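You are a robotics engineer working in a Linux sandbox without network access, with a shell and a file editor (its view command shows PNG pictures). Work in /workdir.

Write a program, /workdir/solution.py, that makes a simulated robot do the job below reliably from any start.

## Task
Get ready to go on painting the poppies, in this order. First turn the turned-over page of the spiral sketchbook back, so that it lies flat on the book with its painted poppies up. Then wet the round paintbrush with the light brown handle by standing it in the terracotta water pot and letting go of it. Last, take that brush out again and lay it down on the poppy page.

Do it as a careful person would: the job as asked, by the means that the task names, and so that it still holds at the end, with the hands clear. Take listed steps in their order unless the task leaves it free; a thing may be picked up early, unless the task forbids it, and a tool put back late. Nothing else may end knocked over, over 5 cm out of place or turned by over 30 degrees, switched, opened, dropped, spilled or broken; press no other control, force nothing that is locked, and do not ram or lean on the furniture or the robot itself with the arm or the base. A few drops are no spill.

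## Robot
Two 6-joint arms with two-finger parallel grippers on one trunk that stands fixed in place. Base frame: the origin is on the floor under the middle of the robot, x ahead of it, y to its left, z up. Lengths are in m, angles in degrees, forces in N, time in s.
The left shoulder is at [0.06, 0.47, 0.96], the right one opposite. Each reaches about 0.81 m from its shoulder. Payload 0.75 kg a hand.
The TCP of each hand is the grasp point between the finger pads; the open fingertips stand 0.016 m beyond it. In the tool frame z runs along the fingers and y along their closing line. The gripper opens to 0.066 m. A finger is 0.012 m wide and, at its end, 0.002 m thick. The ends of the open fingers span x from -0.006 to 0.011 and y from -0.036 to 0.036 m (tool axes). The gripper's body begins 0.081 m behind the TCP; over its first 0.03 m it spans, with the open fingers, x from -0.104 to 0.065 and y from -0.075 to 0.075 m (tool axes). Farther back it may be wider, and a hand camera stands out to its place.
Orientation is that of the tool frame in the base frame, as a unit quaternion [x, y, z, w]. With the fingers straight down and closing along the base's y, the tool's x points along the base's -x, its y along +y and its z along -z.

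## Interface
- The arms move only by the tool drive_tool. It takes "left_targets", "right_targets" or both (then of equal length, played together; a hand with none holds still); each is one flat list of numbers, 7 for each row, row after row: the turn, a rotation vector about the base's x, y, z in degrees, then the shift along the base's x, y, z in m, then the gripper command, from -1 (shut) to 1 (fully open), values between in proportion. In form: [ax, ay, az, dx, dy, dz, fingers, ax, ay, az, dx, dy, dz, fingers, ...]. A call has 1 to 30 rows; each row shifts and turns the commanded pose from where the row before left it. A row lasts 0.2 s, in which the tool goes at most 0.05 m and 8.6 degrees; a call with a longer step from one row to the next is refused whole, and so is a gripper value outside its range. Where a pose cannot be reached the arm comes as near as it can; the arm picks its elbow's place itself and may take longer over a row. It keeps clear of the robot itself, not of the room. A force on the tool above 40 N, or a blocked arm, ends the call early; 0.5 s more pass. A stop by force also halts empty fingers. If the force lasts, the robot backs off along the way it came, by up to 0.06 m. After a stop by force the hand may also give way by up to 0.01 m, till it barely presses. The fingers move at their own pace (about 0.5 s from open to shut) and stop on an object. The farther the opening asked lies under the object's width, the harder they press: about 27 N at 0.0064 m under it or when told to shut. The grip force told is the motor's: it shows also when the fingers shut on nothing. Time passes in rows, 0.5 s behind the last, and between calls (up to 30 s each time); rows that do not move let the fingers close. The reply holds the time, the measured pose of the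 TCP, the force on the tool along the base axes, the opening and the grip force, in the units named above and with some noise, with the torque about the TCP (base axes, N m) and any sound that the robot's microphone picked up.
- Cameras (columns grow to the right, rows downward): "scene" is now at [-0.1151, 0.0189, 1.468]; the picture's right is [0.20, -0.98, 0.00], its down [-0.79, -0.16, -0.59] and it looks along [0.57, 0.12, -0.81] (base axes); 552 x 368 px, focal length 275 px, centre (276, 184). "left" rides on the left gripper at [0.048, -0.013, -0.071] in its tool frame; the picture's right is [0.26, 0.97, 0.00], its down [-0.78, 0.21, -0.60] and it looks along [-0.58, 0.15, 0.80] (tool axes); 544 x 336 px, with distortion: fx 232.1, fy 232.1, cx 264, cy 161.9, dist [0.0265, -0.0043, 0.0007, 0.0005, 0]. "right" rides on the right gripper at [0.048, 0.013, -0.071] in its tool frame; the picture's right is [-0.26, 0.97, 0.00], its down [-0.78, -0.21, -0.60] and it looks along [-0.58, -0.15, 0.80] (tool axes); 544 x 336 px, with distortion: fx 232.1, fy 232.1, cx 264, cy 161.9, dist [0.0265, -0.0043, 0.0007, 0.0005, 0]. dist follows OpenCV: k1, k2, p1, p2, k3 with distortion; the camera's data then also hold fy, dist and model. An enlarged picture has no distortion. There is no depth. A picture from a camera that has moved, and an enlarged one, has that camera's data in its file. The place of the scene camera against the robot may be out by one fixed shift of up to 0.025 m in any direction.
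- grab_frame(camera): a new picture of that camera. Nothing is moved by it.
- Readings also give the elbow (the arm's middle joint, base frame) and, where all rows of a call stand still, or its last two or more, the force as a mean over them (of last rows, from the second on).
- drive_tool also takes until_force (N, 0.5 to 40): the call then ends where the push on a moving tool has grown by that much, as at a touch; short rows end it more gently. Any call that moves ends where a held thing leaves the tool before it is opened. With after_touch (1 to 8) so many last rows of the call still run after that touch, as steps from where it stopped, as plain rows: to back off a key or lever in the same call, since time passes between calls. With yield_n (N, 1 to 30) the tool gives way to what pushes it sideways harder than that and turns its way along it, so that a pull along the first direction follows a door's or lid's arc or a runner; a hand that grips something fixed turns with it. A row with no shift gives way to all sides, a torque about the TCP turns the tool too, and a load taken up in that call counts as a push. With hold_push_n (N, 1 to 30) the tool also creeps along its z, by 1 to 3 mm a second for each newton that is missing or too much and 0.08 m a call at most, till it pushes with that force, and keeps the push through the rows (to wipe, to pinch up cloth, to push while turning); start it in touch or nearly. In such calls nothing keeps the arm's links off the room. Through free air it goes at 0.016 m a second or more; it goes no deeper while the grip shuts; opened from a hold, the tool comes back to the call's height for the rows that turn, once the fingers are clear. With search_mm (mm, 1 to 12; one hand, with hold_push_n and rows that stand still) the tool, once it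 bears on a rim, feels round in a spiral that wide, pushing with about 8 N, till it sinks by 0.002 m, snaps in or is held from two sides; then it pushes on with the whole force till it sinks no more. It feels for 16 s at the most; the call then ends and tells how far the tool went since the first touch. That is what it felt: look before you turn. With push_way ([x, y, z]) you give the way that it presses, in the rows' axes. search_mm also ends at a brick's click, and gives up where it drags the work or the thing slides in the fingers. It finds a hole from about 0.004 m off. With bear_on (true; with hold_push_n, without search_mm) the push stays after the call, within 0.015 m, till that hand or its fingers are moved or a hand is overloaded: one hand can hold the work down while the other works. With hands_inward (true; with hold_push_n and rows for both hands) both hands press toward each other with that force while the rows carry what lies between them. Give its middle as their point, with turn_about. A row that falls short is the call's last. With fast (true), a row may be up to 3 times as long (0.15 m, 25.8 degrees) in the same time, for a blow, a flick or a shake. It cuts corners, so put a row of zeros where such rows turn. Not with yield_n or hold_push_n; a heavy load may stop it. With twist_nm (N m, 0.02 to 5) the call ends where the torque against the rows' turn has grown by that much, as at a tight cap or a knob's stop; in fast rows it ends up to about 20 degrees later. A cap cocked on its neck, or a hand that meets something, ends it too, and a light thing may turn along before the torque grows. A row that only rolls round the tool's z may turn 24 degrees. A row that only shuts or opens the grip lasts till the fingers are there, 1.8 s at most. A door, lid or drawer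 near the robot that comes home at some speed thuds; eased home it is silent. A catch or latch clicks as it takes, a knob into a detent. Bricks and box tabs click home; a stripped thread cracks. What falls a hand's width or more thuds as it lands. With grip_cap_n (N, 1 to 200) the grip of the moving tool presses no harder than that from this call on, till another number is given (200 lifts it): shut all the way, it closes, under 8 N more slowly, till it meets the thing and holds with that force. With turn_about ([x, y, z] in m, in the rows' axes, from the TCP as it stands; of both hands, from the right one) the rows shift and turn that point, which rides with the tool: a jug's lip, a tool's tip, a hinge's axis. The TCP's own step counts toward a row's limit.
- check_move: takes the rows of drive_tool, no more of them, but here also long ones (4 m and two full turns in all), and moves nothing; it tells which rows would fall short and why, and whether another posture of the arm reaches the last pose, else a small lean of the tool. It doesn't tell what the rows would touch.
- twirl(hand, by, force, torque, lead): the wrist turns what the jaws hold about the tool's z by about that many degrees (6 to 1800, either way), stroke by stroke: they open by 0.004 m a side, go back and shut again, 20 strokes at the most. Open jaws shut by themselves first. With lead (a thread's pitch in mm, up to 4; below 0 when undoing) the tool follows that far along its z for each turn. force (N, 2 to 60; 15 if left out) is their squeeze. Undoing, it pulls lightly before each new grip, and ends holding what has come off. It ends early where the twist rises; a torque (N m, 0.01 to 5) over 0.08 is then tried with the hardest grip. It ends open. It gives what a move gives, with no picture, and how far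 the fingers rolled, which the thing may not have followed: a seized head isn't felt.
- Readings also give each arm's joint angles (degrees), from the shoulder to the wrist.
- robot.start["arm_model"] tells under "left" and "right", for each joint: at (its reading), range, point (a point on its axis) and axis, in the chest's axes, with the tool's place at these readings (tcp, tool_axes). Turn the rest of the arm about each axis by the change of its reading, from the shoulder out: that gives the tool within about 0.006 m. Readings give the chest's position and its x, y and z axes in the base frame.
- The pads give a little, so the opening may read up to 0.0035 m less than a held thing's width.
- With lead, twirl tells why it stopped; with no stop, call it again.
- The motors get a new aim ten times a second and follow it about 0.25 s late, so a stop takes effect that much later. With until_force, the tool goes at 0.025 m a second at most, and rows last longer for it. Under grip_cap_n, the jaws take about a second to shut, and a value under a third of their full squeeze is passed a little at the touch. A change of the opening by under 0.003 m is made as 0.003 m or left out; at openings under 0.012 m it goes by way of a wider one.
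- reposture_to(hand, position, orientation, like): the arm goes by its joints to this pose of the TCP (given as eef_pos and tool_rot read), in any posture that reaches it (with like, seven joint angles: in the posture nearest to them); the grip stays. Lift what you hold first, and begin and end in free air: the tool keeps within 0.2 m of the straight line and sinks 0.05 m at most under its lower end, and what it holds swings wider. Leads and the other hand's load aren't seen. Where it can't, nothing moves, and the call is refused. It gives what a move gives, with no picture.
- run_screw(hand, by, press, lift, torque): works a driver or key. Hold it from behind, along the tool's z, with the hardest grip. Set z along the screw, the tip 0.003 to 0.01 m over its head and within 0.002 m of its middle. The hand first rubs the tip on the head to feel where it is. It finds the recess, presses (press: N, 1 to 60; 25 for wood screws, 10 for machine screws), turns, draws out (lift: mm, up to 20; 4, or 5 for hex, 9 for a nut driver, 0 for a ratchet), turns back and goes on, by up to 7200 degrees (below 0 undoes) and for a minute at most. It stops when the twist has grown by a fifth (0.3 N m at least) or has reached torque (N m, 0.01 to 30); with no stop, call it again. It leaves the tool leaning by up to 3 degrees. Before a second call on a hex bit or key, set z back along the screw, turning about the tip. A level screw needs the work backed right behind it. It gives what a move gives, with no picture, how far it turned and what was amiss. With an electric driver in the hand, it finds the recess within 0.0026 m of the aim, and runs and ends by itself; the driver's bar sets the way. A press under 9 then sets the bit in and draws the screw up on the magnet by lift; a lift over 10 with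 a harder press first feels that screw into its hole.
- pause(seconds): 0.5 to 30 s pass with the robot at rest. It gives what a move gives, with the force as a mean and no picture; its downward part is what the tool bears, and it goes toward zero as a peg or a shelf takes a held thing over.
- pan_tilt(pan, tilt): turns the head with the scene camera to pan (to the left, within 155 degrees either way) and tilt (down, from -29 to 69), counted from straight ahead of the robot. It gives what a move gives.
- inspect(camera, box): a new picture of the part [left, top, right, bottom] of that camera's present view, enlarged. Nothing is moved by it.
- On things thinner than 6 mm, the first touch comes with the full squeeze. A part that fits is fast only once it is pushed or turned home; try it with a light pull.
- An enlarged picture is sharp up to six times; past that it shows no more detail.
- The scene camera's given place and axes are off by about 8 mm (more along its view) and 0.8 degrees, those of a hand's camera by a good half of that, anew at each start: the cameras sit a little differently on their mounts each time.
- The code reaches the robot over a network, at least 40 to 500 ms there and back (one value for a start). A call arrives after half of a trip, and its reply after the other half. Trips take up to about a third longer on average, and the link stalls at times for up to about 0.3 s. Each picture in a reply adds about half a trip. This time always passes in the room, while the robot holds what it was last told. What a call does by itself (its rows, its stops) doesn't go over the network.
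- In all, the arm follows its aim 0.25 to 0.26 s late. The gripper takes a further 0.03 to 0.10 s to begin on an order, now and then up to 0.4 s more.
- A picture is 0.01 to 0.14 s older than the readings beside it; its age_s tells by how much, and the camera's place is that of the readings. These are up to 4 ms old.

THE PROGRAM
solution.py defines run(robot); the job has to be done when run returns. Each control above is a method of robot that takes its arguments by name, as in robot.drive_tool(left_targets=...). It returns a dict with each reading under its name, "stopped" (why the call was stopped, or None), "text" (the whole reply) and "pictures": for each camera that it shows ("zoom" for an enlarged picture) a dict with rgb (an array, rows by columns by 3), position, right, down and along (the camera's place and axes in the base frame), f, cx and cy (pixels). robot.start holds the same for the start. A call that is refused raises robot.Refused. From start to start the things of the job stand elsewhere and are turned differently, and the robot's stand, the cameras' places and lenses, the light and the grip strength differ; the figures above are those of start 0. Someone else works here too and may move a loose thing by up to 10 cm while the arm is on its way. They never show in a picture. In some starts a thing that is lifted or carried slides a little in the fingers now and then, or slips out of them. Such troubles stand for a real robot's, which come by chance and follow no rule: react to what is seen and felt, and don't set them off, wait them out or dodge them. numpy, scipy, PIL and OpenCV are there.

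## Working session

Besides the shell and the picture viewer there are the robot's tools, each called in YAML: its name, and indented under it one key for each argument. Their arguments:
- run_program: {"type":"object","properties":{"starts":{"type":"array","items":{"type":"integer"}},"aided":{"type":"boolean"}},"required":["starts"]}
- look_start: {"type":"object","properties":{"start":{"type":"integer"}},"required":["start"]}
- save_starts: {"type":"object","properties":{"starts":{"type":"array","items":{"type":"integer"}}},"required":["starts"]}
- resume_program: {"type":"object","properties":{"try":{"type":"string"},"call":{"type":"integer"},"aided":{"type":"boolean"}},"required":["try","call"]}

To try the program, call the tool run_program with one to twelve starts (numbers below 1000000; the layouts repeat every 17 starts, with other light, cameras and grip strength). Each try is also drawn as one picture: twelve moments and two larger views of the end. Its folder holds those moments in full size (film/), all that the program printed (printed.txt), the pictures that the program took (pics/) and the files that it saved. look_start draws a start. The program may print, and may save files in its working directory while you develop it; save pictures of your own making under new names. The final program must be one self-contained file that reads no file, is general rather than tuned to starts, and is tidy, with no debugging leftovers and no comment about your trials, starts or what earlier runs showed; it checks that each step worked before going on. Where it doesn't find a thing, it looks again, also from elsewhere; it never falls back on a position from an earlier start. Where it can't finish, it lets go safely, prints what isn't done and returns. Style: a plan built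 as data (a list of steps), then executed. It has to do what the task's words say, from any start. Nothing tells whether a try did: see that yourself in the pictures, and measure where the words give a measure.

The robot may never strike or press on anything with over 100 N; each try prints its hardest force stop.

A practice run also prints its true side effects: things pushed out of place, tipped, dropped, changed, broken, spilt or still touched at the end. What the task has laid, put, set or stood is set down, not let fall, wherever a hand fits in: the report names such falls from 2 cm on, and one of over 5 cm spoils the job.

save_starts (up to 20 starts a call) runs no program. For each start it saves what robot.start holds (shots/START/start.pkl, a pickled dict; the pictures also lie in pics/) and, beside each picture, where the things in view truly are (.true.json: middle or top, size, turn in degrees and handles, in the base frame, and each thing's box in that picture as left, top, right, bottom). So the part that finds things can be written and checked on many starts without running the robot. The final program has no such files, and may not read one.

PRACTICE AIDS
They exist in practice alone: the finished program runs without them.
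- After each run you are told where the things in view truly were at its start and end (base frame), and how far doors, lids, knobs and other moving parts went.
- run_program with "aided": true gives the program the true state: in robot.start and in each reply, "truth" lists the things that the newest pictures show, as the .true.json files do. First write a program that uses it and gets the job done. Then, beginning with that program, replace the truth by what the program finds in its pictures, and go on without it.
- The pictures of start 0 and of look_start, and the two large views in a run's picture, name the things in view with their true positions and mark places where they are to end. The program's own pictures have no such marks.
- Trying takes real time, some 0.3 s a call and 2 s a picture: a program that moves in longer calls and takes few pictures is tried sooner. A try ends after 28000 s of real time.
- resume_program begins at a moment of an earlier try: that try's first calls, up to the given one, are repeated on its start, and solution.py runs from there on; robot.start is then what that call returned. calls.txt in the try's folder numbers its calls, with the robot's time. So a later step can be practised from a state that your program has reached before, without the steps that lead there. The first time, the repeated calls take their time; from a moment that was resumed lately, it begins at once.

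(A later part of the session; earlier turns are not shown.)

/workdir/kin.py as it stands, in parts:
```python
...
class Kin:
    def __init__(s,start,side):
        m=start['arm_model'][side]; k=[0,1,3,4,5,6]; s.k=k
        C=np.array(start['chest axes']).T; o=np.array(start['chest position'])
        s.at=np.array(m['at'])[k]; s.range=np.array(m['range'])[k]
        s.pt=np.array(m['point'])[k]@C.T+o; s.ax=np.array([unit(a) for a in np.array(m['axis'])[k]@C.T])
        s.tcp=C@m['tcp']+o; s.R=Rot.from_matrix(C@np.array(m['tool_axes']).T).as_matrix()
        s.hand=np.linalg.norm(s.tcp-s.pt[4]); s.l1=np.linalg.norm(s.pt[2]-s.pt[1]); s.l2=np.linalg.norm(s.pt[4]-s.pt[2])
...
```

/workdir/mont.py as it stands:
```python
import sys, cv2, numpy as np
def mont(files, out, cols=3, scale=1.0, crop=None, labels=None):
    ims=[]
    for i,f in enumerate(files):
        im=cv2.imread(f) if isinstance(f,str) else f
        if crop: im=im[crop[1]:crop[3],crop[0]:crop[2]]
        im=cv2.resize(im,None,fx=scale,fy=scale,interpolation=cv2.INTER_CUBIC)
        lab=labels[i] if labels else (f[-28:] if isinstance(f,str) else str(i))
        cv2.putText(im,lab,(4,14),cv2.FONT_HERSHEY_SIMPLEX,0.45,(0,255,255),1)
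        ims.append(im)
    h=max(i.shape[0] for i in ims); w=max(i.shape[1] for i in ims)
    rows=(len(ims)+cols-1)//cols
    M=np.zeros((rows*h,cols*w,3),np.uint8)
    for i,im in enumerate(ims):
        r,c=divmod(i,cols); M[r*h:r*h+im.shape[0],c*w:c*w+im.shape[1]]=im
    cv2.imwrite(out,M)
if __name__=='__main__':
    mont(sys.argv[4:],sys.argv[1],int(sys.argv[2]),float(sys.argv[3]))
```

run_program:
  starts: [0,2,12,7]
  aided: true

```text
start 0: the program ran to its end; ended at 47 s after 40 calls; force stops 0; side effects: none; picture: runs/004_start0/film.png
truly, at the start (base frame, m): poppy page middle [0.387, 0.155, 0.811], turned to 152.0 degrees (shut 0.0, open 160.0); round paintbrush middle [0.552, -0.24, 0.753], turned -90.0 degrees; terracotta water pot middle [0.398, -0.291, 0.795], turned -100.0 degrees; sketchbook middle [0.484, -0.022, 0.761], turned -61.0 degrees; palette lid middle [0.416, 0.262, 0.754], turned -84.0 degrees; paint palette middle [0.417, 0.267, 0.765], turned -84.0 degrees
truly, at the end (base frame, m): poppy page middle [0.387, 0.155, 0.811], turned to 152.0 degrees (shut 0.0, open 160.0); round paintbrush middle [0.552, -0.24, 0.753], turned -90.0 degrees; terracotta water pot middle [0.398, -0.291, 0.795], turned -100.0 degrees; sketchbook middle [0.484, -0.022, 0.761], turned -61.0 degrees; dryer switch middle [0.486, -0.498, 0.795], slid to -0.0 (shut 0.0, open 0.012); poppy study card middle [0.65, -0.33, 0.75], turned -86.0 degrees; cordless hair dryer middle [0.486, -0.539, 0.779], turned -90.0 degrees; deep yellow paint tube middle [0.707, -0.023, 0.755], turned -75.0 degrees; orange paint tube middle [0.687, 0.005, 0.754], turned -82.0 degrees; lemon yellow paint tube middle [0.702, -0.006, 0.757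], turned -80.0 degrees; pencil sketch middle [0.464, 0.541, 0.75], its own corners [[0.347, 0.68, 0.751], [0.372, 0.384, 0.75], [0.581, 0.402, 0.75], [0.556, 0.698, 0.75]], 100% lying open; tube cap middle [0.723, 0.011, 0.756], turned -82.0 degrees; blank watercolour card middle [0.78, -0.34, 0.75], turned -93.0 degrees
truly, parts that move: poppy page turns from 0 (shut) to 160 (open) degrees: 152 at the start, 152 to 152 on the way, 152 at the end; dryer switch slides from 0 (shut) to 12 (open) mm: -0 at the start, -0 to -0 on the way, -0 at the end; bamboo slats turns from 115 (shut) to 0 (open) degrees: 115.5 at the start, 115.5 to 115.5 on the way, 115.5 at the end; bamboo slats turns from 62 (shut) to 0 (open) degrees: 62.3 at the start, 62.3 to 62.3 on the way, 62.3 at the end; bamboo slats turns from 30 (shut) to 0 (open) degrees: -0 at the start, -0 to -0 on the way, -0 at the end; bamboo slats turns from 30 (shut) to 0 (open) degrees: 2.3 at the start, 2.3 to 2.3 on the way, 2.3 at the end; bamboo slats turns from 30 (shut) to 0 (open) degrees: 0 at the start, 0 to 0 on the way, 0 at the end; bamboo slats turns from 34 (shut) to 0 (open) degrees: 33.7 at the start, 33.7 to 33.7 on the way, 33.7 at the end
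-0.35  0.97] err [-3.3  1.3 -1. ] [0.5 0.7 0.3] F [-15.4, -2.9, -0.8] w 0.0659 stop None t 14.6
   q [15. 20. 81. -4. 65. 17.] [15.2, 20.1, 0.0, 81.2, -3.4, 64.8, 16.1]
right cmd [ 0.5  -0.22  0.9 ] err [-1.6 -4.2 -2.7] [0.3 0.1 0. ] F [-15.7, -10.3, -3.1] w 0.0659 stop None t 16.5
   q [30. 34. 71.  0. 75. 30.] [29.1, 33.2, 0.0, 72.6, 0.4, 74.2, 29.0]
right cmd [ 0.55 -0.21  0.86] err [-2.1 -2.4  0.7] [0.8 0.1 0.2] F [3.3, 1.8, 4.9] w 0.0659 stop None t 18.1
   q [31. 38. 74. -9. 56. 35.] [30.3, 36.7, 0.0, 75.1, -8.2, 55.2, 34.0]
right cmd [ 0.5  -0.2   0.88] err [-4.1 -2.4 -6.8] [-1.4  0.4  0.3] F [-6.0, -3.1, -3.3] w 0.0659 stop None t 21.6
   q [ 32.  37.  69.   0.  74. 111.] [31.9, 37.3, 0.0, 70.1, -1.0, 73.7, 111.8]
right cmd [ 0.5  -0.2   0.88] err [ -4.3  -4.7 -15.7] [-5.4  5.3 16.8] F [14.8, 10.3, -3.7] w 0.0659 stop None t 24.4
   q [  33.   25.   92.   -7.   43. -163.] [31.7, 28.9, 0.0, 87.8, -1.3, 50.3, 175.2]
right cmd [ 0.5  -0.2   0.95] err [-2.5 -4.2 -1.4] [-4.6  2.6 16.3] F [-18.9, -12.2, -4.1] w 0.0659 stop None t 27.9
   q [ 32.  34.  61.   0.  85. 111.] [32.5, 36.8, 0.0, 56.5, -3.0, 91.0, 96.1]
right cmd [ 0.5  -0.33  0.95] err [-2.4 -2.8 -9.8] [-11.7  -4.1  12.4] F [12.2, 6.3, -2.2] w 0.0659 stop None t 31.7
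   q [ 20.   5. 113. -12.  28.  19.] [21.5, 4.7, 0.0, 116.6, -23.8, 24.1, 13.8]
right cmd [ 0.5  -0.33  0.98] err [-0.1 -2.9 -8.4] [-14.8  -4.7   7.7] F [13.1, 4.1, -2.7] w 0.0659 stop None t 33.5
   q [ 22.  -2. 125. -79.  10.  86.] [22.9, -0.4, 0.0, 127.6, -105.6, 13.5, 96.1]
right cmd [ 0.42 -0.15  0.9 ] err [-2.8 -6.8 -0.5] [-9.  -8.7 12. ] F [-7.8, -10.0, 0.1] w 0.0659 stop None t 35.7
   q [ 45.  13. 112. -25.  23.  37.] [46.9, 12.1, 0.0, 116.0, -42.3, 20.3, 37.9]
right cmd [ 0.42 -0.15  0.9 ] err [-2.1 -6.2  0.6] [-11.8  -7.1  11.5] F [-7.5, -10.6, 0.9] w 0.0659 stop None t 38.0
   q [ 45.  13. 112. -25.  22.  77.] [47.6, 12.9, 0.0, 113.5, -38.6, 25.1, 73.9]
right cmd [0.33 0.   0.97] err [ 0.4 -4.5 -2.5] [ -7.3 -10.2  11.9] F [-5.6, -14.2, -2.9] w 0.0659 stop None t 40.6
   q [ 65.  18.  90. -22.  42.  38.] [66.7, 17.4, 0.0, 93.1, -30.5, 39.2, 29.4]
right cmd [0.27 0.1  0.95] err [ 1.1 -5.7 -3.1] [-5.7 -9.6 13.4] F [-2.4, -17.3, -1.6] w 0.0659 stop None t 43.1
   q [ 77.  32.  73. -33.  46.   9.] [77.1, 30.0, 0.0, 79.2, -38.6, 39.9, -2.1]
right cmd [ 0.42 -0.22  1.  ] err [-2.6 -2.2 -9.2] [-3.7 -2.6 17.4] F [-5.5, -3.6, -6.7] w 0.0659 stop None t 46.9
   q [35. 16. 80.  0. 84. 35.] [36.8, 15.2, 0.0, 83.3, -4.5, 81.1, 20.1]

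start 2: the program ran to its end; ended at 63 s after 38 calls; force stops 0; side effects: none; picture: runs/004_start2/film.png
truly, at the start (base frame, m): poppy page middle [0.487, 0.105, 0.811], turned to 152.0 degrees (shut 0.0, open 160.0); round paintbrush middle [0.652, -0.29, 0.753], turned -90.0 degrees; terracotta water pot middle [0.565, -0.383, 0.795], turned -70.0 degrees; sketchbook middle [0.584, -0.072, 0.761], turned -61.0 degrees; palette lid middle [0.516, 0.212, 0.754], turned -84.0 degrees; paint palette middle [0.517, 0.217, 0.765], turned -84.0 degrees
truly, at the end (base frame, m): poppy page middle [0.487, 0.105, 0.811], turned to 152.0 degrees (shut 0.0, open 160.0); round paintbrush middle [0.652, -0.29, 0.753], turned -90.0 degrees; terracotta water pot middle [0.565, -0.383, 0.795], turned -70.0 degrees; sketchbook middle [0.584, -0.072, 0.761], turned -61.0 degrees; dryer switch middle [0.586, -0.548, 0.795], slid to -0.0 (shut 0.0, open 0.012); poppy study card middle [0.75, -0.38, 0.75], turned -86.0 degrees; cordless hair dryer middle [0.586, -0.589, 0.779], turned -90.0 degrees; deep yellow paint tube middle [0.807, -0.073, 0.755], turned -75.0 degrees; orange paint tube middle [0.787, -0.045, 0.754], turned -82.0 degrees; lemon yellow paint tube middle [0.802, -0.056, 0.757], turned -80.0 degrees
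truly, parts that move: poppy page turns from 0 (shut) to 160 (open) degrees: 152 at the start, 152 to 152 on the way, 152 at the end; dryer switch slides from 0 (shut) to 12 (open) mm: -0 at the start, -0 to -0 on the way, -0 at the end; bamboo slats turns from 115 (shut) to 0 (open) degrees: 115.5 at the start, 115.5 to 115.5 on the way, 115.5 at the end; bamboo slats turns from 62 (shut) to 0 (open) degrees: 62.3 at the start, 62.3 to 62.3 on the way, 62.3 at the end; bamboo slats turns from 30 (shut) to 0 (open) degrees: -0 at the start, -0 to -0 on the way, -0 at the end; bamboo slats turns from 30 (shut) to 0 (open) degrees: 2.3 at the start, 2.3 to 2.3 on the way, 2.3 at the end; bamboo slats turns from 30 (shut) to 0 (open) degrees: 0 at the start, 0 to 0 on the way, 0 at the end; bamboo slats turns from 34 (shut) to 0 (open) degrees: 33.7 at the start, 33.7 to 33.7 on the way, 33.7 at the end
 [ 0.52 -0.27  1.  ] err [-2.7 -1.2 -3.1] [0.3 0.3 0. ] F [-19.7, -8.4, -7.8] w 0.066 stop None t 18.2
   q [23. 30. 58.  0. 92. 23.] [23.3, 29.5, 0.0, 59.6, 0.5, 91.1, 23.3]
right cmd [ 0.65 -0.4   0.97] err [-3.4  3.2 -7.2] [0.2 0.9 0.1] F [-19.7, -2.5, -1.8] w 0.066 stop None t 21.4
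   q [ 7. 41. 45. -2. 79.  7.] [7.6, 41.4, 0.0, 46.6, -1.6, 78.1, 7.5]
right cmd [ 0.6  -0.27  0.9 ] err [-3.2 -1.2 -5.8] [0.2 0.2 0.1] F [-29.7, -10.8, -3.9] w 0.066 stop None t 24.1
   q [20. 53. 35.  0. 92. 20.] [20.2, 52.1, 0.0, 38.5, 0.3, 89.7, 20.0]
right cmd [ 0.65 -0.26  0.86] err [-2.7 -2.5 -3.5] [0.6 0.1 0.2] F [4.7, 1.5, 3.9] w 0.066 stop None t 26.5
   q [21. 55. 41. -6. 70. 23.] [21.0, 53.6, 0.0, 44.2, -5.2, 68.2, 22.1]
right cmd [ 0.6  -0.25  0.88] err [-3.1 -0.5 -7.9] [-1.2  0.1  0.3] F [12.7, 6.3, 2.0] w 0.066 stop None t 30.8
   q [ 22.  57.  33.   0.  91. 102.] [22.6, 56.1, 0.0, 35.0, -1.1, 89.5, 102.3]
right cmd [ 0.6  -0.25  0.88] err [ -5.   -4.2 -22.8] [-2.9  4.   6.3] F [23.4, 9.0, -1.7] w 0.066 stop None t 35.1
   q [  22.   37.   71.   -1.   52. -177.] [21.9, 40.7, 0.0, 68.4, 0.1, 55.6, 175.4]
unreachable [ 0.6  -0.25  0.95]
right cmd [ 0.6  -0.38  0.95] err [ -1.3  -1.2 -17.6] [-4.4  0.1  5. ] F [18.2, 3.6, -1.6] w 0.066 stop None t 42.0
   q [ 9. 19. 93.  1. 33. -1.] [9.5, 20.3, 0.0, 93.9, -0.7, 31.6, -6.5]
right cmd [ 0.6  -0.38  0.98] err [ -0.9  -1.9 -16.7] [-5.5 -0.2  2.9] F [15.9, 3.8, -2.6] w 0.066 stop None t 44.5
   q [  9.  12. 107.   6.   6.  -7.] [9.4, 13.7, 0.0, 108.0, -4.2, 4.2, -2.4]
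right cmd [ 0.52 -0.2   0.9 ] err [-3.6 -6.2 -1.4] [-3.3 -2.9  4.6] F [-11.7, -8.6, -0.6] w 0.066 stop None t 47.7
   q [ 31.  21. 100.  -3.  24.   4.] [30.7, 19.8, 0.0, 102.8, -5.2, 21.7, -0.1]
right cmd [ 0.52 -0.2   0.9 ] err [-4.3 -5.9 -2.3] [-4.8 -2.5  4.6] F [-11.3, -8.1, -0.4] w 0.066 stop None t 50.8
   q [ 31.  21. 100.  -2.  24.  44.] [31.3, 20.1, 0.0, 102.2, -7.8, 23.1, 42.1]
right cmd [ 0.43 -0.05  0.97] err [ -2.4  -4.6 -10.1] [-3.3 -3.   4.4] F [-8.2, -10.9, -4.3] w 0.066 stop None t 54.3
   q [ 51.  20.  87. -10.  39.  16.] [51.2, 20.0, 0.0, 89.1, -12.5, 37.1, 13.0]
right cmd [0.37 0.05 0.95] err [-2.3 -6.2 -5.3] [-2.6 -3.   5.1] F [-7.0, -14.8, -0.7] w 0.066 stop None t 57.6
   q [ 64.  29.  78. -25.  38.  -6.] [64.1, 28.3, 0.0, 81.2, -27.0, 35.4, -10.2]
right cmd [ 0.52 -0.27  1.  ] err [-3.3 -1.9 -1.5] [-1.3 -1.   6.8] F [-21.0, -8.8, -7.2] w 0.066 stop None t 62.3
   q [23. 30. 58.  0. 92. 23.] [24.1, 28.6, 0.0, 60.7, -1.5, 90.1, 17.2]

start 12: the program ran to its end; ended at 57 s after 40 calls; force stops 0; side effects: none; picture: runs/004_start12/film.png
truly, at the start (base frame, m): poppy page middle [0.437, 0.105, 0.811], turned to 152.0 degrees (shut 0.0, open 160.0); round paintbrush middle [0.602, -0.29, 0.753], turned -90.0 degrees; terracotta water pot middle [0.553, -0.42, 0.795], turned -137.0 degrees; sketchbook middle [0.534, -0.072, 0.761], turned -61.0 degrees; palette lid middle [0.466, 0.212, 0.754], turned -84.0 degrees; paint palette middle [0.467, 0.217, 0.765], turned -84.0 degrees
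truly, at the end (base frame, m): poppy page middle [0.437, 0.105, 0.811], turned to 152.0 degrees (shut 0.0, open 160.0); round paintbrush middle [0.602, -0.29, 0.753], turned -90.0 degrees; terracotta water pot middle [0.553, -0.42, 0.795], turned -137.0 degrees; sketchbook middle [0.534, -0.072, 0.761], turned -61.0 degrees; dryer switch middle [0.536, -0.548, 0.795], slid to -0.0 (shut 0.0, open 0.012); poppy study card middle [0.7, -0.38, 0.75], turned -86.0 degrees; cordless hair dryer middle [0.536, -0.589, 0.779], turned -90.0 degrees; deep yellow paint tube middle [0.757, -0.073, 0.755], turned -75.0 degrees; orange paint tube middle [0.737, -0.045, 0.754], turned -82.0 degrees; lemon yellow paint tube middle [0.752, -0.056, 0.757], turned -80.0 degrees
truly, parts that move: poppy page turns from 0 (shut) to 160 (open) degrees: 152 at the start, 152 to 152 on the way, 152 at the end; dryer switch slides from 0 (shut) to 12 (open) mm: -0 at the start, -0 to -0 on the way, -0 at the end; bamboo slats turns from 115 (shut) to 0 (open) degrees: 115.5 at the start, 115.5 to 115.5 on the way, 115.5 at the end; bamboo slats turns from 62 (shut) to 0 (open) degrees: 62.3 at the start, 62.3 to 62.3 on the way, 62.3 at the end; bamboo slats turns from 30 (shut) to 0 (open) degrees: -0 at the start, -0 to -0 on the way, -0 at the end; bamboo slats turns from 30 (shut) to 0 (open) degrees: 2.3 at the start, 2.3 to 2.3 on the way, 2.3 at the end; bamboo slats turns from 30 (shut) to 0 (open) degrees: 0 at the start, 0 to 0 on the way, 0 at the end; bamboo slats turns from 34 (shut) to 0 (open) degrees: 33.7 at the start, 33.7 to 33.7 on the way, 33.7 at the end
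right cmd [ 0.6  -0.4   0.97] err [-5.7  1.3 -2.5] [0.4 0.7 0.2] F [-21.5, -2.5, -4.6] w 0.066 stop None t 18.2
   q [ 8. 28. 68. -2. 69.  9.] [8.2, 27.7, 0.0, 69.3, -1.8, 68.9, 8.6]
right cmd [ 0.55 -0.27  0.9 ] err [-2.7 -3.3 -1.1] [0.3 0.2 0.2] F [-23.3, -9.9, -3.4] w 0.066 stop None t 20.5
   q [22. 39. 62.  0. 79. 22.] [21.8, 38.1, 0.0, 63.6, 0.4, 78.4, 21.5]
right cmd [ 0.6  -0.26  0.86] err [-1.1 -1.6  2.4] [ 0.3 -0.2  0. ] F [4.9, 1.2, 6.3] w 0.066 stop None t 22.6
   q [23. 42. 65. -7. 59. 26.] [23.1, 41.4, 0.0, 66.2, -6.5, 58.5, 25.8]
right cmd [ 0.55 -0.25  0.88] err [-3.4 -1.  -5.4] [-1.3  0.5  0.6] F [-13.3, -5.0, -2.7] w 0.066 stop None t 26.5
   q [ 24.  42.  61.   0.  78. 104.] [24.6, 42.0, 0.0, 61.2, -1.0, 77.8, 104.3]
right cmd [ 0.55 -0.25  0.88] err [ -3.3  -3.8 -16.2] [-3.2  4.2  8.4] F [18.5, 8.8, -2.6] w 0.066 stop None t 30.2
   q [  25.   29.   86.   -2.   45. -174.] [23.9, 31.9, 0.0, 83.0, 0.1, 50.1, 175.2]
right cmd [ 0.55 -0.25  0.95] err [-1.4 -3.8 -2.5] [-2.7  2.   7.5] F [-27.5, -13.7, -7.5] w 0.066 stop None t 34.1
   q [ 24.  40.  51.   0.  89. 104.] [24.5, 41.7, 0.0, 47.7, -1.8, 93.4, 96.9]
right cmd [ 0.55 -0.38  0.95] err [ -0.1  -1.7 -11.6] [-5.5 -0.9  5.9] F [17.2, 3.7, -2.0] w 0.066 stop None t 38.4
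   q [ 11.  11. 105.  -1.  29.   1.] [10.9, 11.4, 0.0, 106.5, -4.0, 27.2, -3.8]
right cmd [ 0.55 -0.38  0.98] err [  1.3  -3.8 -13.7] [-7.2  0.9  3.2] F [15.7, 4.6, -3.9] w 0.066 stop None t 40.3
   q [ 11.   4. 118. -10.   3.  10.] [10.9, 5.8, 0.0, 117.7, -32.5, 4.2, 25.4]
right cmd [ 0.47 -0.2   0.9 ] err [-2.2 -6.1 -4.1] [-5.4 -2.2  5.6] F [-12.6, -8.5, -0.2] w 0.066 stop None t 43.0
   q [ 35.  14. 111.  -9.  20.  13.] [34.9, 14.1, 0.0, 111.8, -13.9, 20.7, 10.0]
right cmd [ 0.47 -0.2   0.9 ] err [-3.6 -5.  -3.9] [-5.6 -1.2  5.9] F [-10.7, -7.7, -0.5] w 0.066 stop None t 45.7
   q [ 35.  14. 111.  -9.  20.  53.] [35.0, 14.2, 0.0, 111.2, -12.2, 21.9, 48.3]
right cmd [ 0.38 -0.05  0.97] err [-1.  -6.7 -5.7] [-5.  -2.9  5.5] F [-9.3, -14.7, -3.2] w 0.066 stop None t 48.8
   q [ 56.  15.  95. -15.  37.  25.] [56.4, 14.8, 0.0, 95.8, -17.6, 38.1, 20.0]
right cmd [0.32 0.05 0.95] err [ 0.  -6.4 -6. ] [-4.7 -4.1  5.3] F [-5.3, -17.6, -1.6] w 0.066 stop None t 51.7
   q [ 70.  26.  84. -31.  38.   4.] [70.0, 25.5, 0.0, 85.8, -33.6, 38.1, -1.6]
right cmd [ 0.47 -0.27  1.  ] err [-2.4 -3.3 -4.5] [-2.1  0.6  8.5] F [-19.6, -8.5, -6.8] w 0.066 stop None t 56.0
   q [26. 20. 75.  0. 86. 26.] [26.5, 19.9, 0.0, 75.2, -1.7, 86.2, 18.1]

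start 7: the program ran to its end; ended at 44 s after 40 calls; force stops 0; side effects: none; picture: runs/004_start7/film.png
truly, at the start (base frame, m): poppy page middle [0.387, 0.105, 0.811], turned to 152.0 degrees (shut 0.0, open 160.0); round paintbrush middle [0.552, -0.29, 0.753], turned -90.0 degrees; terracotta water pot middle [0.494, -0.381, 0.795], turned 162.0 degrees; sketchbook middle [0.484, -0.072, 0.761], turned -61.0 degrees; palette lid middle [0.416, 0.212, 0.754], turned -84.0 degrees; paint palette middle [0.417, 0.217, 0.765], turned -84.0 degrees; cordless hair dryer middle [0.486, -0.589, 0.779], turned -90.0 degrees
truly, at the end (base frame, m): poppy page middle [0.387, 0.105, 0.811], turned to 152.0 degrees (shut 0.0, open 160.0); round paintbrush middle [0.552, -0.29, 0.753], turned -90.0 degrees; terracotta water pot middle [0.494, -0.381, 0.795], turned 162.0 degrees; sketchbook middle [0.484, -0.072, 0.761], turned -61.0 degrees; dryer switch middle [0.486, -0.548, 0.795], slid to -0.0 (shut 0.0, open 0.012); poppy study card middle [0.65, -0.38, 0.75], turned -86.0 degrees; cordless hair dryer middle [0.486, -0.589, 0.779], turned -90.0 degrees; deep yellow paint tube middle [0.707, -0.073, 0.755], turned -75.0 degrees; orange paint tube middle [0.687, -0.045, 0.754], turned -82.0 degrees; lemon yellow paint tube middle [0.702, -0.056, 0.757], turned -80.0 degrees; pencil sketch middle [0.464, 0.491, 0.75], its own corners [[0.347, 0.63, 0.751], [0.372, 0.334, 0.75], [0.581, 0.352, 0.75], [0.556, 0.648, 0.75]], 100% lying open; blank watercolour card middle [0.78, -0.39, 0.75], turned -93.0 degrees
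truly, parts that move: poppy page turns from 0 (shut) to 160 (open) degrees: 152 at the start, 152 to 152 on the way, 152 at the end; dryer switch slides from 0 (shut) to 12 (open) mm: -0 at the start, -0 to -0 on the way, -0 at the end; bamboo slats turns from 115 (shut) to 0 (open) degrees: 115.5 at the start, 115.5 to 115.5 on the way, 115.5 at the end; bamboo slats turns from 62 (shut) to 0 (open) degrees: 62.3 at the start, 62.3 to 62.3 on the way, 62.3 at the end; bamboo slats turns from 30 (shut) to 0 (open) degrees: -0 at the start, -0 to -0 on the way, -0 at the end; bamboo slats turns from 30 (shut) to 0 (open) degrees: 2.3 at the start, 2.3 to 2.3 on the way, 2.3 at the end; bamboo slats turns from 30 (shut) to 0 (open) degrees: 0 at the start, 0 to 0 on the way, 0 at the end; bamboo slats turns from 34 (shut) to 0 (open) degrees: 33.7 at the start, 33.7 to 33.7 on the way, 33.7 at the end
d [ 0.55 -0.4   0.97] err [-5.1  0.3 -3.2] [ 0.   0.4 -0.2] F [-16.8, -1.9, -1.6] w 0.066 stop None t 12.9
   q [ 9. 18. 84. -3. 63. 10.] [9.2, 17.7, 0.0, 85.4, -2.6, 62.6, 10.2]
right cmd [ 0.5  -0.27  0.9 ] err [-3.7 -2.8 -1.2] [-0.1 -0.2  0. ] F [-17.0, -8.9, -1.7] w 0.066 stop None t 14.7
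   q [24. 29. 79.  0. 72. 24.] [24.4, 28.3, 0.0, 80.7, -0.1, 71.0, 24.4]
right cmd [ 0.55 -0.26  0.86] err [-1.  -0.4  4.5] [ 0.4 -0.3  0.2] F [4.2, 1.3, 6.1] w 0.066 stop None t 16.2
   q [26. 33. 82. -8. 52. 30.] [25.5, 32.3, 0.0, 82.2, -7.9, 51.8, 29.5]
right cmd [ 0.5  -0.25  0.88] err [-4.  -2.3 -8.1] [-1.7  0.8  0.6] F [-0.7, -0.2, -1.8] w 0.066 stop None t 19.5
   q [ 27.  32.  78.   0.  70. 106.] [27.0, 32.8, 0.0, 78.4, -1.1, 70.3, 106.8]
right cmd [ 0.5  -0.25  0.88] err [ -3.8  -3.7 -15.6] [-3.3  4.6 10.9] F [11.2, 6.3, -5.7] w 0.066 stop None t 22.6
   q [  28.   21.   99.   -4.   40. -170.] [26.3, 24.3, 0.0, 96.0, 0.2, 45.2, 175.1]
right cmd [ 0.5  -0.25  0.95] err [-0.8 -5.2 -1.9] [-3.3  2.3  9.7] F [-20.2, -9.3, -4.8] w 0.066 stop None t 26.0
   q [ 27.  28.  70.   0.  81. 106.] [26.9, 30.5, 0.0, 67.3, -2.2, 85.6, 97.5]
right cmd [ 0.5  -0.38  0.95] err [ -1.9  -3.  -12.3] [-7.5 -1.9  7.4] F [15.6, 5.4, -1.4] w 0.066 stop None t 29.7
   q [ 12.   2. 116.  -3.  26.   4.] [12.9, 2.9, 0.0, 118.6, -9.4, 23.2, 0.5]
right cmd [ 0.5  -0.38  0.98] err [  1.3  -5.1 -17.3] [-10.2   2.5   4.4] F [15.7, 3.3, -2.3] w 0.066 stop None t 31.1
   q [ 12.  -4. 128. -68.   2.  69.] [12.9, -1.9, 0.0, 127.1, -48.6, 6.0, 39.9]
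right cmd [ 0.42 -0.2   0.9 ] err [-1.6 -7.5 -4.9] [-7.9 -1.2  7.4] F [-10.3, -9.7, -0.1] w 0.066 stop None t 33.2
   q [ 40.   8. 120. -19.  18.  27.] [39.7, 8.5, 0.0, 119.4, -21.2, 21.9, 18.6]
right cmd [ 0.42 -0.2   0.9 ] err [-3.1 -6.5 -6.3] [-7.5  0.1  8.8] F [-9.4, -9.0, -1.3] w 0.066 stop None t 35.3
   q [ 40.   8. 120. -19.  18.  67.] [39.1, 8.6, 0.0, 119.1, -15.6, 22.2, 52.1]
right cmd [ 0.33 -0.05  0.97] err [ 0.2 -6.7 -6.8] [-7.5 -2.8  7.5] F [-6.1, -14.1, -3.2] w 0.066 stop None t 37.8
   q [ 62.  10. 101. -21.  37.  35.] [62.4, 11.2, 0.0, 100.6, -21.6, 40.6, 25.7]
right cmd [0.27 0.05 0.95] err [ -0.3  -7.5 -11.3] [-7.3 -5.1  6.1] F [-2.4, -17.2, -0.1] w 0.066 stop None t 40.2
   q [ 76.  23.  88. -36.  40.  13.] [76.4, 23.8, 0.0, 89.3, -38.7, 42.0, 5.7]
right cmd [ 0.42 -0.27  1.  ] err [ 0.  -7.1 -8.1] [-2.3  2.3 10.9] F [-13.7, -7.1, -4.3] w 0.066 stop None t 43.9
   q [29. 11. 88.  0. 82. 29.] [28.7, 12.5, 0.0, 86.9, -1.1, 83.7, 18.0]
```

```bash
cd /workdir; cat > vis.py <<'E'
import numpy as np, cv2
from scipy.spatial.transform import Rotation as Rot
from scipy.optimize import least_squares
from kin import *

class View:
    def __init__(s,pic):
        s.rgb=np.ascontiguousarray(pic['rgb'])
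        s.K=np.array([[pic['f'],0,pic['cx']-0.5],[0,pic.get('fy',pic['f']),pic['cy']-0.5],[0,0,1.]])
        if pic.get('dist') is not None:
            s.rgb=cv2.undistort(s.rgb,s.K,np.asarray(pic['dist'],float))
        s.R0=Rot.from_matrix(np.column_stack([pic['right'],pic['down'],pic['along']])).as_matrix()
        s.p0=np.asarray(pic['position'],float); s.R,s.p=s.R0,s.p0
    def project(s,P):
        c=(np.asarray(P)-s.p)@s.R; z=np.maximum(c[...,2:],1e-4)
        return c[...,:2]/z*[s.K[0,0],s.K[1,1]]+s.K[:2,2]
    def local(s,uv):
        uv=np.asarray(uv,float); n=(uv-s.K[:2,2])/[s.K[0,0],s.K[1,1]]
        return np.concatenate([n,np.ones_like(n[...,:1])],-1)
    def on_plane(s,uv,z):
        d=s.local(uv)@s.R.T
        return s.p+d*(z-s.p[2])/np.minimum(d[...,2:],-1e-6)
    def sample(s,P,img=None):
        uv=s.project(P).astype(np.float32)
        return cv2.remap(s.rgb if img is None else img,uv[...,0],uv[...,1],cv2.INTER_LINEAR)

class Grid:
    """Top view of a level plane: rows go along -x, columns along -y."""
    def __init__(s,x0,x1,y0,y1,z,res):
        s.x1,s.y1,s.z,s.res=x1,y1,z,res
        s.shape=(int((x1-x0)/res),int((y1-y0)/res))
    def point(s,cr):
        cr=np.asarray(cr,float)
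        return np.stack([s.x1-cr[...,1]*s.res,s.y1-cr[...,0]*s.res,np.full(cr.shape[:-1],s.z)],-1)
    def cell(s,P):
        P=np.asarray(P); return np.stack([(s.y1-P[...,1])/s.res,(s.x1-P[...,0])/s.res],-1)
    def points(s): return s.point(np.dstack(np.meshgrid(np.arange(s.shape[1]),np.arange(s.shape[0]))))
    def draw(s,views):
        P=s.points(); out=np.zeros(s.shape+(3,),np.float32); wt=np.zeros(s.shape,np.float32)
        for v in views:
            m=np.zeros(v.rgb.shape[:2],np.uint8); m[2:-2,2:-2]=1
            w=v.sample(P,np.minimum(cv2.distanceTransform(m,cv2.DIST_C,3),10))
            out+=v.sample(P)*w[...,None]; wt+=w
        return (out/np.maximum(wt,1e-6)[...,None]).astype(np.uint8),wt>0.5

def texture(img,ok,res):
    L=np.log(img.astype(np.float32)+12); m=ok.astype(np.float32)
    F=np.dstack([0.5*L.mean(2),L[...,0]-L[...,2],1.5*(L[...,1]-(L[...,0]+L[...,2])/2)])*m[...,None]
    def blur(sig): return cv2.GaussianBlur(F,(0,0),sig/res)/np.maximum(cv2.GaussianBlur(m,(0,0),sig/res),1e-3)[...,None]
    return np.clip(blur(0.0015)-blur(0.008),-0.12,0.12)*m[...,None]

def fingers(v):
    g=cv2.GaussianBlur(v.rgb.max(2),(0,0),1)
    dark=(g<0.42*np.percentile(g,85)).astype(np.uint8)
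    dark=cv2.morphologyEx(dark,cv2.MORPH_OPEN,np.ones((7,7),np.uint8))
    dark[:2]=dark[-2:]=1; dark[:,:2]=dark[:,-2:]=1
    return cv2.dilate(dark,np.ones((9,9),np.uint8))>0

def match(v,grid,tex,ok,radius,half=0.024):
    P=grid.points(); img=v.sample(P)
    seen=(v.sample(P,(~fingers(v)).astype(np.uint8)*255)>250)&((P-v.p)@v.R[:,2]>0.02)
    d=np.linalg.norm(P-v.p,axis=2); seen&=d*d/(v.p[2]-grid.z)/v.K[0,0]<0.006
    T=texture(img,seen,grid.res); h=int(half/grid.res); r=int(radius/grid.res)
    inner=cv2.blur((seen&ok).astype(np.float32),(2*h+1,2*h+1),borderType=cv2.BORDER_CONSTANT)>0.93
    corner=sum(cv2.cornerMinEigenVal(np.ascontiguousarray(T[...,c]),h) for c in range(3))*inner
    pts=[];c=np.sqrt(np.maximum(corner,0))
    for _ in range(90):
        _,m,_,(x,y)=cv2.minMaxLoc(c)
        if m<=1e-5: break
        cv2.circle(c,(x,y),int(0.8*h),0,-1)
        if y<h or x<h: continue
        t=T[y-h:y+h+1,x-h:x+h+1]; y0,x0=max(y-h-r,0),max(x-h-r,0)
        area=tex[y0:y+h+r+1,x0:x+h+r+1]
        if t.shape[:2]!=(2*h+1,2*h+1): continue
        S=cv2.matchTemplate(area,t,cv2.TM_CCOEFF_NORMED); _,m,_,(i,j)=cv2.minMaxLoc(S)
        if m<0.5 or not(0<i<S.shape[1]-1 and 0<j<S.shape[0]-1): continue
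        sub=lambda a,b,c:0.5*(a-c)/min(a-2*b+c,-1e-6)
        pts.append([x,y,x0+h+i+sub(*S[j,i-1:i+2]),y0+h+j+sub(*S[j-1:j+2,i])])
    pts=np.array(pts).reshape(-1,4)
    return v.project(grid.point(pts[:,:2])),grid.point(pts[:,2:])
E
cat > t1.py <<'E'
import pickle,sys,time
from vis import *
from mont import mont
np.set_printoptions(precision=4,suppress=True,linewidth=170)
d=pickle.load(open(f'runs/004_start{sys.argv[1]}/log.pkl','rb'))
tiles=[View(p) for k,p,_ in d['log'] if k=='tile']; hands=[(View(p),r) for k,p,r in d['log'] if k=='hand']
G=Grid(0.25,1.15,-0.8,0.45,0.75,0.0015)
img,ok=G.draw(tiles); tex=texture(img,ok,G.res)
cv2.imwrite('view/a.png',img[...,::-1])
for v,r in hands:
    t=time.time(); s=''
    for rad,tol in((0.06,0.006),(0.012,0.002),(0.006,0.0015)):
        uv,P=match(v,G,tex,ok,rad)
        if len(P)<6: s+=' few'; break
        H,inl=cv2.findHomography(v.on_plane(uv,0.75)[:,:2],P[:,:2],cv2.RANSAC,tol); inl=inl.ravel()>0
        def res(x):
            v.R=Rot.from_rotvec(x[:3]).as_matrix()@v.R0; v.p=v.p0+x[3:]
            return np.r_[((v.on_plane(uv[inl],0.75)-P[inl])[:,:2]/0.0007).ravel(),x[:3]/0.08,x[3:]/0.03]
        o=least_squares(res,np.zeros(6),loss='soft_l1'); e=res(o.x)[:-6]
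        s+=f' {inl.sum()}/{len(P)} {np.std(e)*0.7:.2f}'
    tcp=np.array(r['right_eef_pos']); E=v.R@v.R0.T
    print(tcp,'rot',np.degrees(o.x[:3]).round(1),'tcp',((v.p+E@(tcp-v.p0)-tcp)*1000).round(1),s,round(time.time()-t,1))
E
for s in 0 2 12 7; do python3 t1.py $s; echo; done
```

```text
[ 0.4121 -0.4021  1.0012] rot [-3.2 -0.1  0.8] tcp [ 16.   -0.5 -10. ]  49/79 1.71 35/69 0.62 33/45 0.62 0.6
[ 0.4178 -0.2212  1.0004] rot [-2.6 -1.   0.7] tcp [ 17.2  -3.8 -11.6]  55/78 1.88 53/70 0.73 50/61 0.57 0.6
[ 0.5467 -0.3487  0.969 ] rot [-2.5 -0.4  1.1] tcp [14.8 -2.4 -7.6]  72/81 2.36 58/76 0.39 55/65 0.39 0.6
[ 0.4984 -0.2242  0.8973] rot [-2.7 -0.3  1.2] tcp [16.9 -4.2 -8.9]  61/78 1.25 47/73 0.77 52/68 0.78 0.6
[ 0.5479 -0.2124  0.8607] rot [-2.6 -0.7  1.3] tcp [15.6 -2.5 -6.4]  74/85 1.86 55/81 0.83 49/69 0.65 0.6
[ 0.4959 -0.2024  0.8732] rot [-1.1 -0.9  1.5] tcp [  8.5 -12.   -5. ]  25/45 1.57 22/34 0.39 21/26 0.53 0.6
[ 0.4957 -0.2047  0.8643] rot [-3.  -0.4  2.3] tcp [  5.4  -5.4 -10.3]  26/47 2.44 12/29 1.09 13/22 0.82 0.6
[ 0.4975 -0.2042  0.9486] rot [-1.3 -0.1  0.7] tcp [ 13.6 -12.   -4.4]  35/50 1.36 26/36 0.54 26/33 0.48 0.6
[ 0.4976 -0.3328  0.9402] rot [-2.9 -0.4  1.4] tcp [18.4  7.4 -4.4]  72/83 1.36 53/77 0.66 51/75 0.92 0.6
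[ 0.4999 -0.3329  0.9716] rot [-6.9  2.  -4.8] tcp [42.7 67.2  2.3]  47/64 1.72 23/37 0.70 19/25 0.79 0.6
[ 0.4172 -0.1568  0.8995] rot [-2.4 -1.6  2. ] tcp [14.2  6.2 -6. ]  43/66 2.03 35/60 0.93 33/59 0.77 0.6
[ 0.4179 -0.1562  0.9006] rot [-1.9 -0.2  1.9] tcp [18.   2.5  0.5]  52/60 1.65 41/60 0.79 34/54 0.56 0.6
[ 0.3304 -0.0045  0.9675] rot [-2.9 -1.9  1.8] tcp [20.5  5.3 -8.5]  40/78 1.27 43/68 0.68 49/62 0.54 0.6
[0.2711 0.0943 0.9469] rot [-3.2 -3.7  0.7] tcp [ 45.7  15.2 -11.6]  14/24 2.10 12/14 1.03 10/11 0.34 0.6
[ 0.4174 -0.2222  0.9908] rot [-2.6 -1.2  0.8] tcp [ 18.1  -2.5 -10.5]  60/77 1.22 53/64 0.67 46/60 0.58 0.6

[ 0.5145 -0.4507  0.9999] rot [ 0.2 -0.5  1.8] tcp [28.6  6.3  0.9]  45/74 1.68 34/69 1.44 35/48 0.43 0.6
[ 0.5173 -0.2712  0.9969] rot [0.8 0.2 1.7] tcp [29.3  3.7  5. ]  55/72 2.22 41/58 0.88 30/52 0.67 0.6
[ 0.6466 -0.3968  0.9628] rot [-0.4 -0.4  1.6] tcp [29.8  6.4  0.3]  64/68 1.69 49/65 0.46 44/58 0.43 0.6
[ 0.5968 -0.2712  0.8942] rot [-0.   0.2  1.7] tcp [33.7  4.5  0.1]  55/74 1.39 46/70 0.74 34/60 1.07 0.6
[ 0.6473 -0.2625  0.8565] rot [-1.2  0.9  1.4] tcp [34.1  5.8  1. ]  50/63 1.80 47/61 1.17 42/51 0.98 0.6
[ 0.5969 -0.2505  0.8721] rot [ 4.  -3.8  2.3] tcp [23.2 -4.5 11.1]  14/24 2.59 8/14 1.62 9/14 0.77 0.6
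[ 0.595  -0.2542  0.8572] rot [ 0.6 -0.1  1.4] tcp [25.5 -1.7  4.5]  35/55 1.00 29/40 0.87 28/37 0.62 0.6
[ 0.5987 -0.3812  0.9324] rot [-1.  -0.5  1.1] tcp [29.3  4.7 -0.2]  67/81 1.80 54/80 0.55 44/65 0.35 0.6
[ 0.5991 -0.3819  0.9633] rot [-1.3 -0.7  0.7] tcp [27.2  3.1 -1.6]  54/70 1.41 41/69 0.58 41/61 0.56 0.6
[ 0.5164 -0.2062  0.8986] rot [-1.  -0.8  1.2] tcp [28.   1.8 -1.6]  58/67 1.84 55/70 0.65 48/61 0.54 0.6
[ 0.5157 -0.2059  0.8977] rot [-0.1  2.2  0.1] tcp [29.9  5.2 16. ]  50/66 1.37 41/57 0.83 34/54 0.49 0.6
[ 0.4276 -0.0546  0.9599] rot [-3.   2.2  1.2] tcp [45.3 10.4  8.9]  55/82 2.53 34/78 1.32 30/53 1.01 0.6
[0.3677 0.0438 0.9447] rot [-1.8 -1.5 -0.3] tcp [20.1 14.3 -6.2]  14/32 1.92 13/15 1.73 8/10 0.49 0.6
[ 0.5167 -0.2719  0.9985] rot [-0.3 -0.2  1.4] tcp [30.5  8.9 -2.2]  56/77 1.37 41/67 1.04 33/58 0.60 0.6

[ 0.4646 -0.4499  0.9999] rot [2.  0.3 3.4] tcp [ -6.1 -12.4  -3.3]  59/83 1.77 44/65 0.57 44/52 0.52 0.6
[ 0.4667 -0.2721  1.0006] rot [0.7 1.6 3.1] tcp [-8.6 -9.8 -6.8]  63/80 1.70 55/78 1.68 48/71 1.71 0.6
[ 0.5943 -0.3987  0.9675] rot [1.2 0.7 3.4] tcp [ -3.3 -14.9  -4.9]  58/72 1.80 46/64 0.89 45/56 0.57 0.6
[ 0.5473 -0.2733  0.8989] rot [1.1 2.2 2.8] tcp [ -4.8 -12.2  -2.2]  60/73 1.40 45/74 0.81 32/59 0.77 0.6
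[ 0.5989 -0.2616  0.8624] rot [-1.1  2.2  2.3] tcp [ -2.4 -13.5  -7.3]  48/69 1.38 32/62 1.19 32/57 0.75 0.6
[ 0.5466 -0.251   0.8746] rot [3.4 2.4 3. ] tcp [ -1.1 -19.9  -1. ]  38/51 1.27 25/41 0.69 21/27 0.50 0.6
[ 0.5467 -0.2538  0.8638] rot [1.9 1.1 2.5] tcp [ -3.  -26.4  -2.2]  51/71 1.16 43/59 0.50 43/51 0.41 0.6
[ 0.5486 -0.2538  0.9475] rot [3.1 1.9 4.1] tcp [ -4.4 -18.4  -0.2]  43/50 1.26 37/42 0.78 32/38 0.68 0.6
[ 0.5499 -0.3817  0.9384] rot [-0.5  0.8  1.5] tcp [ -2.8 -19.3  -5. ]  60/77 1.18 45/65 0.60 43/62 0.51 0.6
[ 0.5513 -0.3838  0.9663] rot [-1.6  0.2 -0.1] tcp [  1.6 -22.6  -9.1]  46/69 1.14 31/51 0.83 26/43 0.61 0.6
[ 0.4678 -0.2061  0.8959] rot [-1.   0.4  1.4] tcp [ -7.6 -23.4  -8.1]  52/62 1.07 39/55 0.65 41/52 0.64 0.6
[ 0.4664 -0.205   0.8961] rot [-0.5  1.4  1.4] tcp [ -4.1 -21.9  -2. ]  57/78 1.33 50/66 1.00 42/61 0.70 0.6
[ 0.379  -0.0567  0.9643] rot [-2.   3.8  2. ] tcp [  6.7 -21.5   3.5]  40/67 1.91 37/64 0.67 46/57 0.51 0.6
[0.32   0.0436 0.944 ] rot [-1.4 -0.3  2.1] tcp [-10.7 -31.3 -19.3]  8/10 0.45 8/10 0.95 8/10 0.79 0.6
[ 0.4676 -0.2733  0.9955] rot [1.5 2.  3.1] tcp [ -9.  -13.   -3.3]  60/83 1.87 55/77 0.78 45/62 0.83 0.6

[ 0.4128 -0.4511  0.9975] rot [ 0.5 -0.9 -1.3] tcp [-13.9   9.5 -14.4]  62/82 1.46 43/70 0.48 39/55 0.46 0.6
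[ 0.4169 -0.2721  0.9991] rot [ 1.   0.  -1.4] tcp [-12.6   6.2 -14.2]  67/81 1.07 57/70 0.70 57/71 0.63 0.6
[ 0.5449 -0.3997  0.9668] rot [ 0.8 -0.8 -1.3] tcp [-13.6   4.9 -12.1]  62/76 1.35 43/65 0.65 43/65 0.48 0.6
[ 0.4963 -0.2728  0.8988] rot [ 1.  -0.6 -1.4] tcp [-13.1   2.8 -15.4]  50/72 1.44 40/70 0.57 36/57 0.51 0.6
[ 0.549  -0.2604  0.8645] rot [ 1.  -0.5 -1.5] tcp [-11.6   1.2 -11.6]  38/69 2.08 33/59 0.58 28/44 0.44 0.6
[ 0.496  -0.2523  0.8719] rot [ 2.1  0.1 -1.7] tcp [-20.2  -1.9  -7.6]  25/33 0.93 20/24 0.46 21/22 0.55 0.6
[ 0.4962 -0.2537  0.8644] rot [ 2.5  0.9 -2.1] tcp [-22.4   1.7 -10.8]  48/76 0.98 39/50 0.62 33/41 0.44 0.6
[ 0.4992 -0.2552  0.9481] rot [ 2.3  0.1 -1.3] tcp [-19.8  -3.4  -8.3]  31/42 0.91 28/35 0.54 25/32 0.41 0.6
[ 0.4981 -0.383   0.9377] rot [ 0.7 -0.6 -1.7] tcp [-10.6   6.8  -5.7]  64/80 1.65 49/74 0.45 48/58 0.45 0.6
[ 0.5013 -0.3851  0.9627] rot [-2.   2.7 -7.8] tcp [15.6 56.4  4.9]  36/62 2.11 24/47 2.01 14/29 0.63 0.6
[ 0.4184 -0.2075  0.8951] rot [ 1.  -0.3 -1.6] tcp [-9.2  7.8 -9.6]  56/74 1.11 50/68 1.13 42/66 0.77 0.6
[ 0.4169 -0.2065  0.8937] rot [ 2.1  3.1 -2.7] tcp [-7.   5.8  6.4]  53/67 2.19 28/61 0.67 26/50 0.69 0.6
[ 0.3302 -0.0567  0.9632] rot [ 0.1  1.  -0.9] tcp [ -5.1   8.9 -12.5]  44/85 1.43 48/71 0.71 53/69 0.58 0.6
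[0.2697 0.0425 0.9387] rot [ 1.9 -0.9 -3.4] tcp [ 20.7  35.5 -39.9]  16/26 1.38 18/25 0.73 16/21 1.51 0.6
[ 0.42   -0.2771  0.9919] rot [ 1.1 -0.1 -1.4] tcp [-13.    5.9 -15.1]  62/78 1.19 53/72 0.65 52/68 0.68 0.6
```

View /workdir/view/a.png

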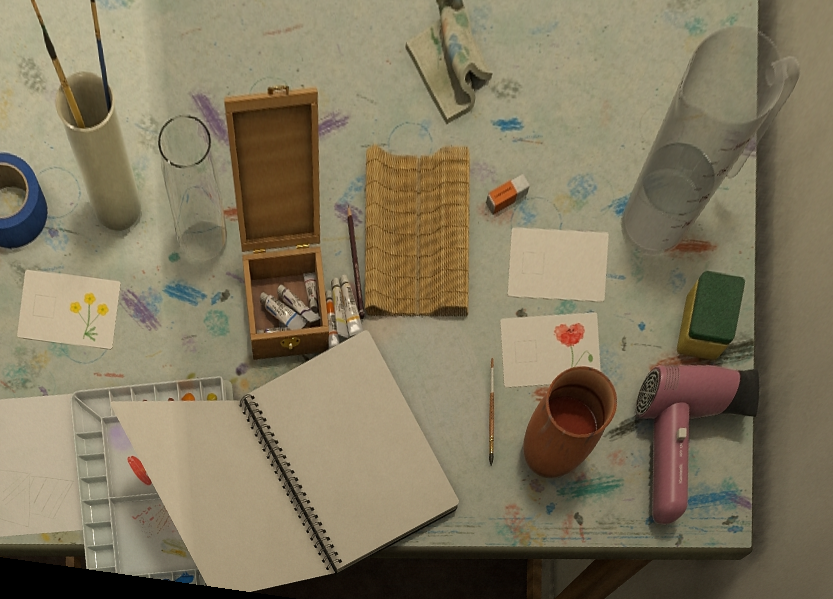

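```bash
cd /workdir; cat > t2.py <<'E'
import pickle,sys,time
from vis import *
from mont import mont
np.set_printoptions(precision=4,suppress=True,linewidth=170)
d=pickle.load(open(f'runs/004_start{sys.argv[1]}/log.pkl','rb'))
tiles=[View(p) for k,p,_ in d['log'] if k=='tile']; hands=[(View(p),r) for k,p,r in d['log'] if k=='hand']
G=Grid(0.3,1.15,-0.75,0.2,0.75,0.0015)
img,ok=G.draw(tiles); tex=texture(img,ok,G.res)
ims=[(tex*1000+128).astype(np.uint8)]
for k in map(int,sys.argv[2:]):
    v,r=hands[k]
    for rad,tol in((0.06,0.006),(0.012,0.002),(0.006,0.001),(0.006,0.0008)):
        uv,P=match(v,G,tex,ok,rad)
        H,inl=cv2.findHomography(v.on_plane(uv,0.75)[:,:2],P[:,:2],cv2.RANSAC,tol); inl=inl.ravel()>0
        def res(x):
            v.R=Rot.from_rotvec(x[:3]).as_matrix()@v.R0; v.p=v.p0+x[3:]
            return np.r_[((v.on_plane(uv[inl],0.75)-P[inl])[:,:2]/0.0004).ravel(),x[:3]/0.08,x[3:]/0.03]
        o=least_squares(res,np.zeros(6),loss='cauchy'); e=res(o.x)[:-6]
    im=v.sample(G.points())[...,::-1].copy()
    for a,b,i in zip(G.cell(v.on_plane(uv,0.75)),G.cell(P),inl):
        cv2.circle(im,tuple(a.astype(int)),2,(0,255,0) if i else (0,0,255),-1); cv2.line(im,tuple(a.astype(int)),tuple((a+(b-a)*15).astype(int)),(255,0,0),1)
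    ims.append(im)
mont(ims,'view/a.png',3,0.9)
E
python3 t2.py 2 1 4 5 10 11
```

```text
(no output)
```

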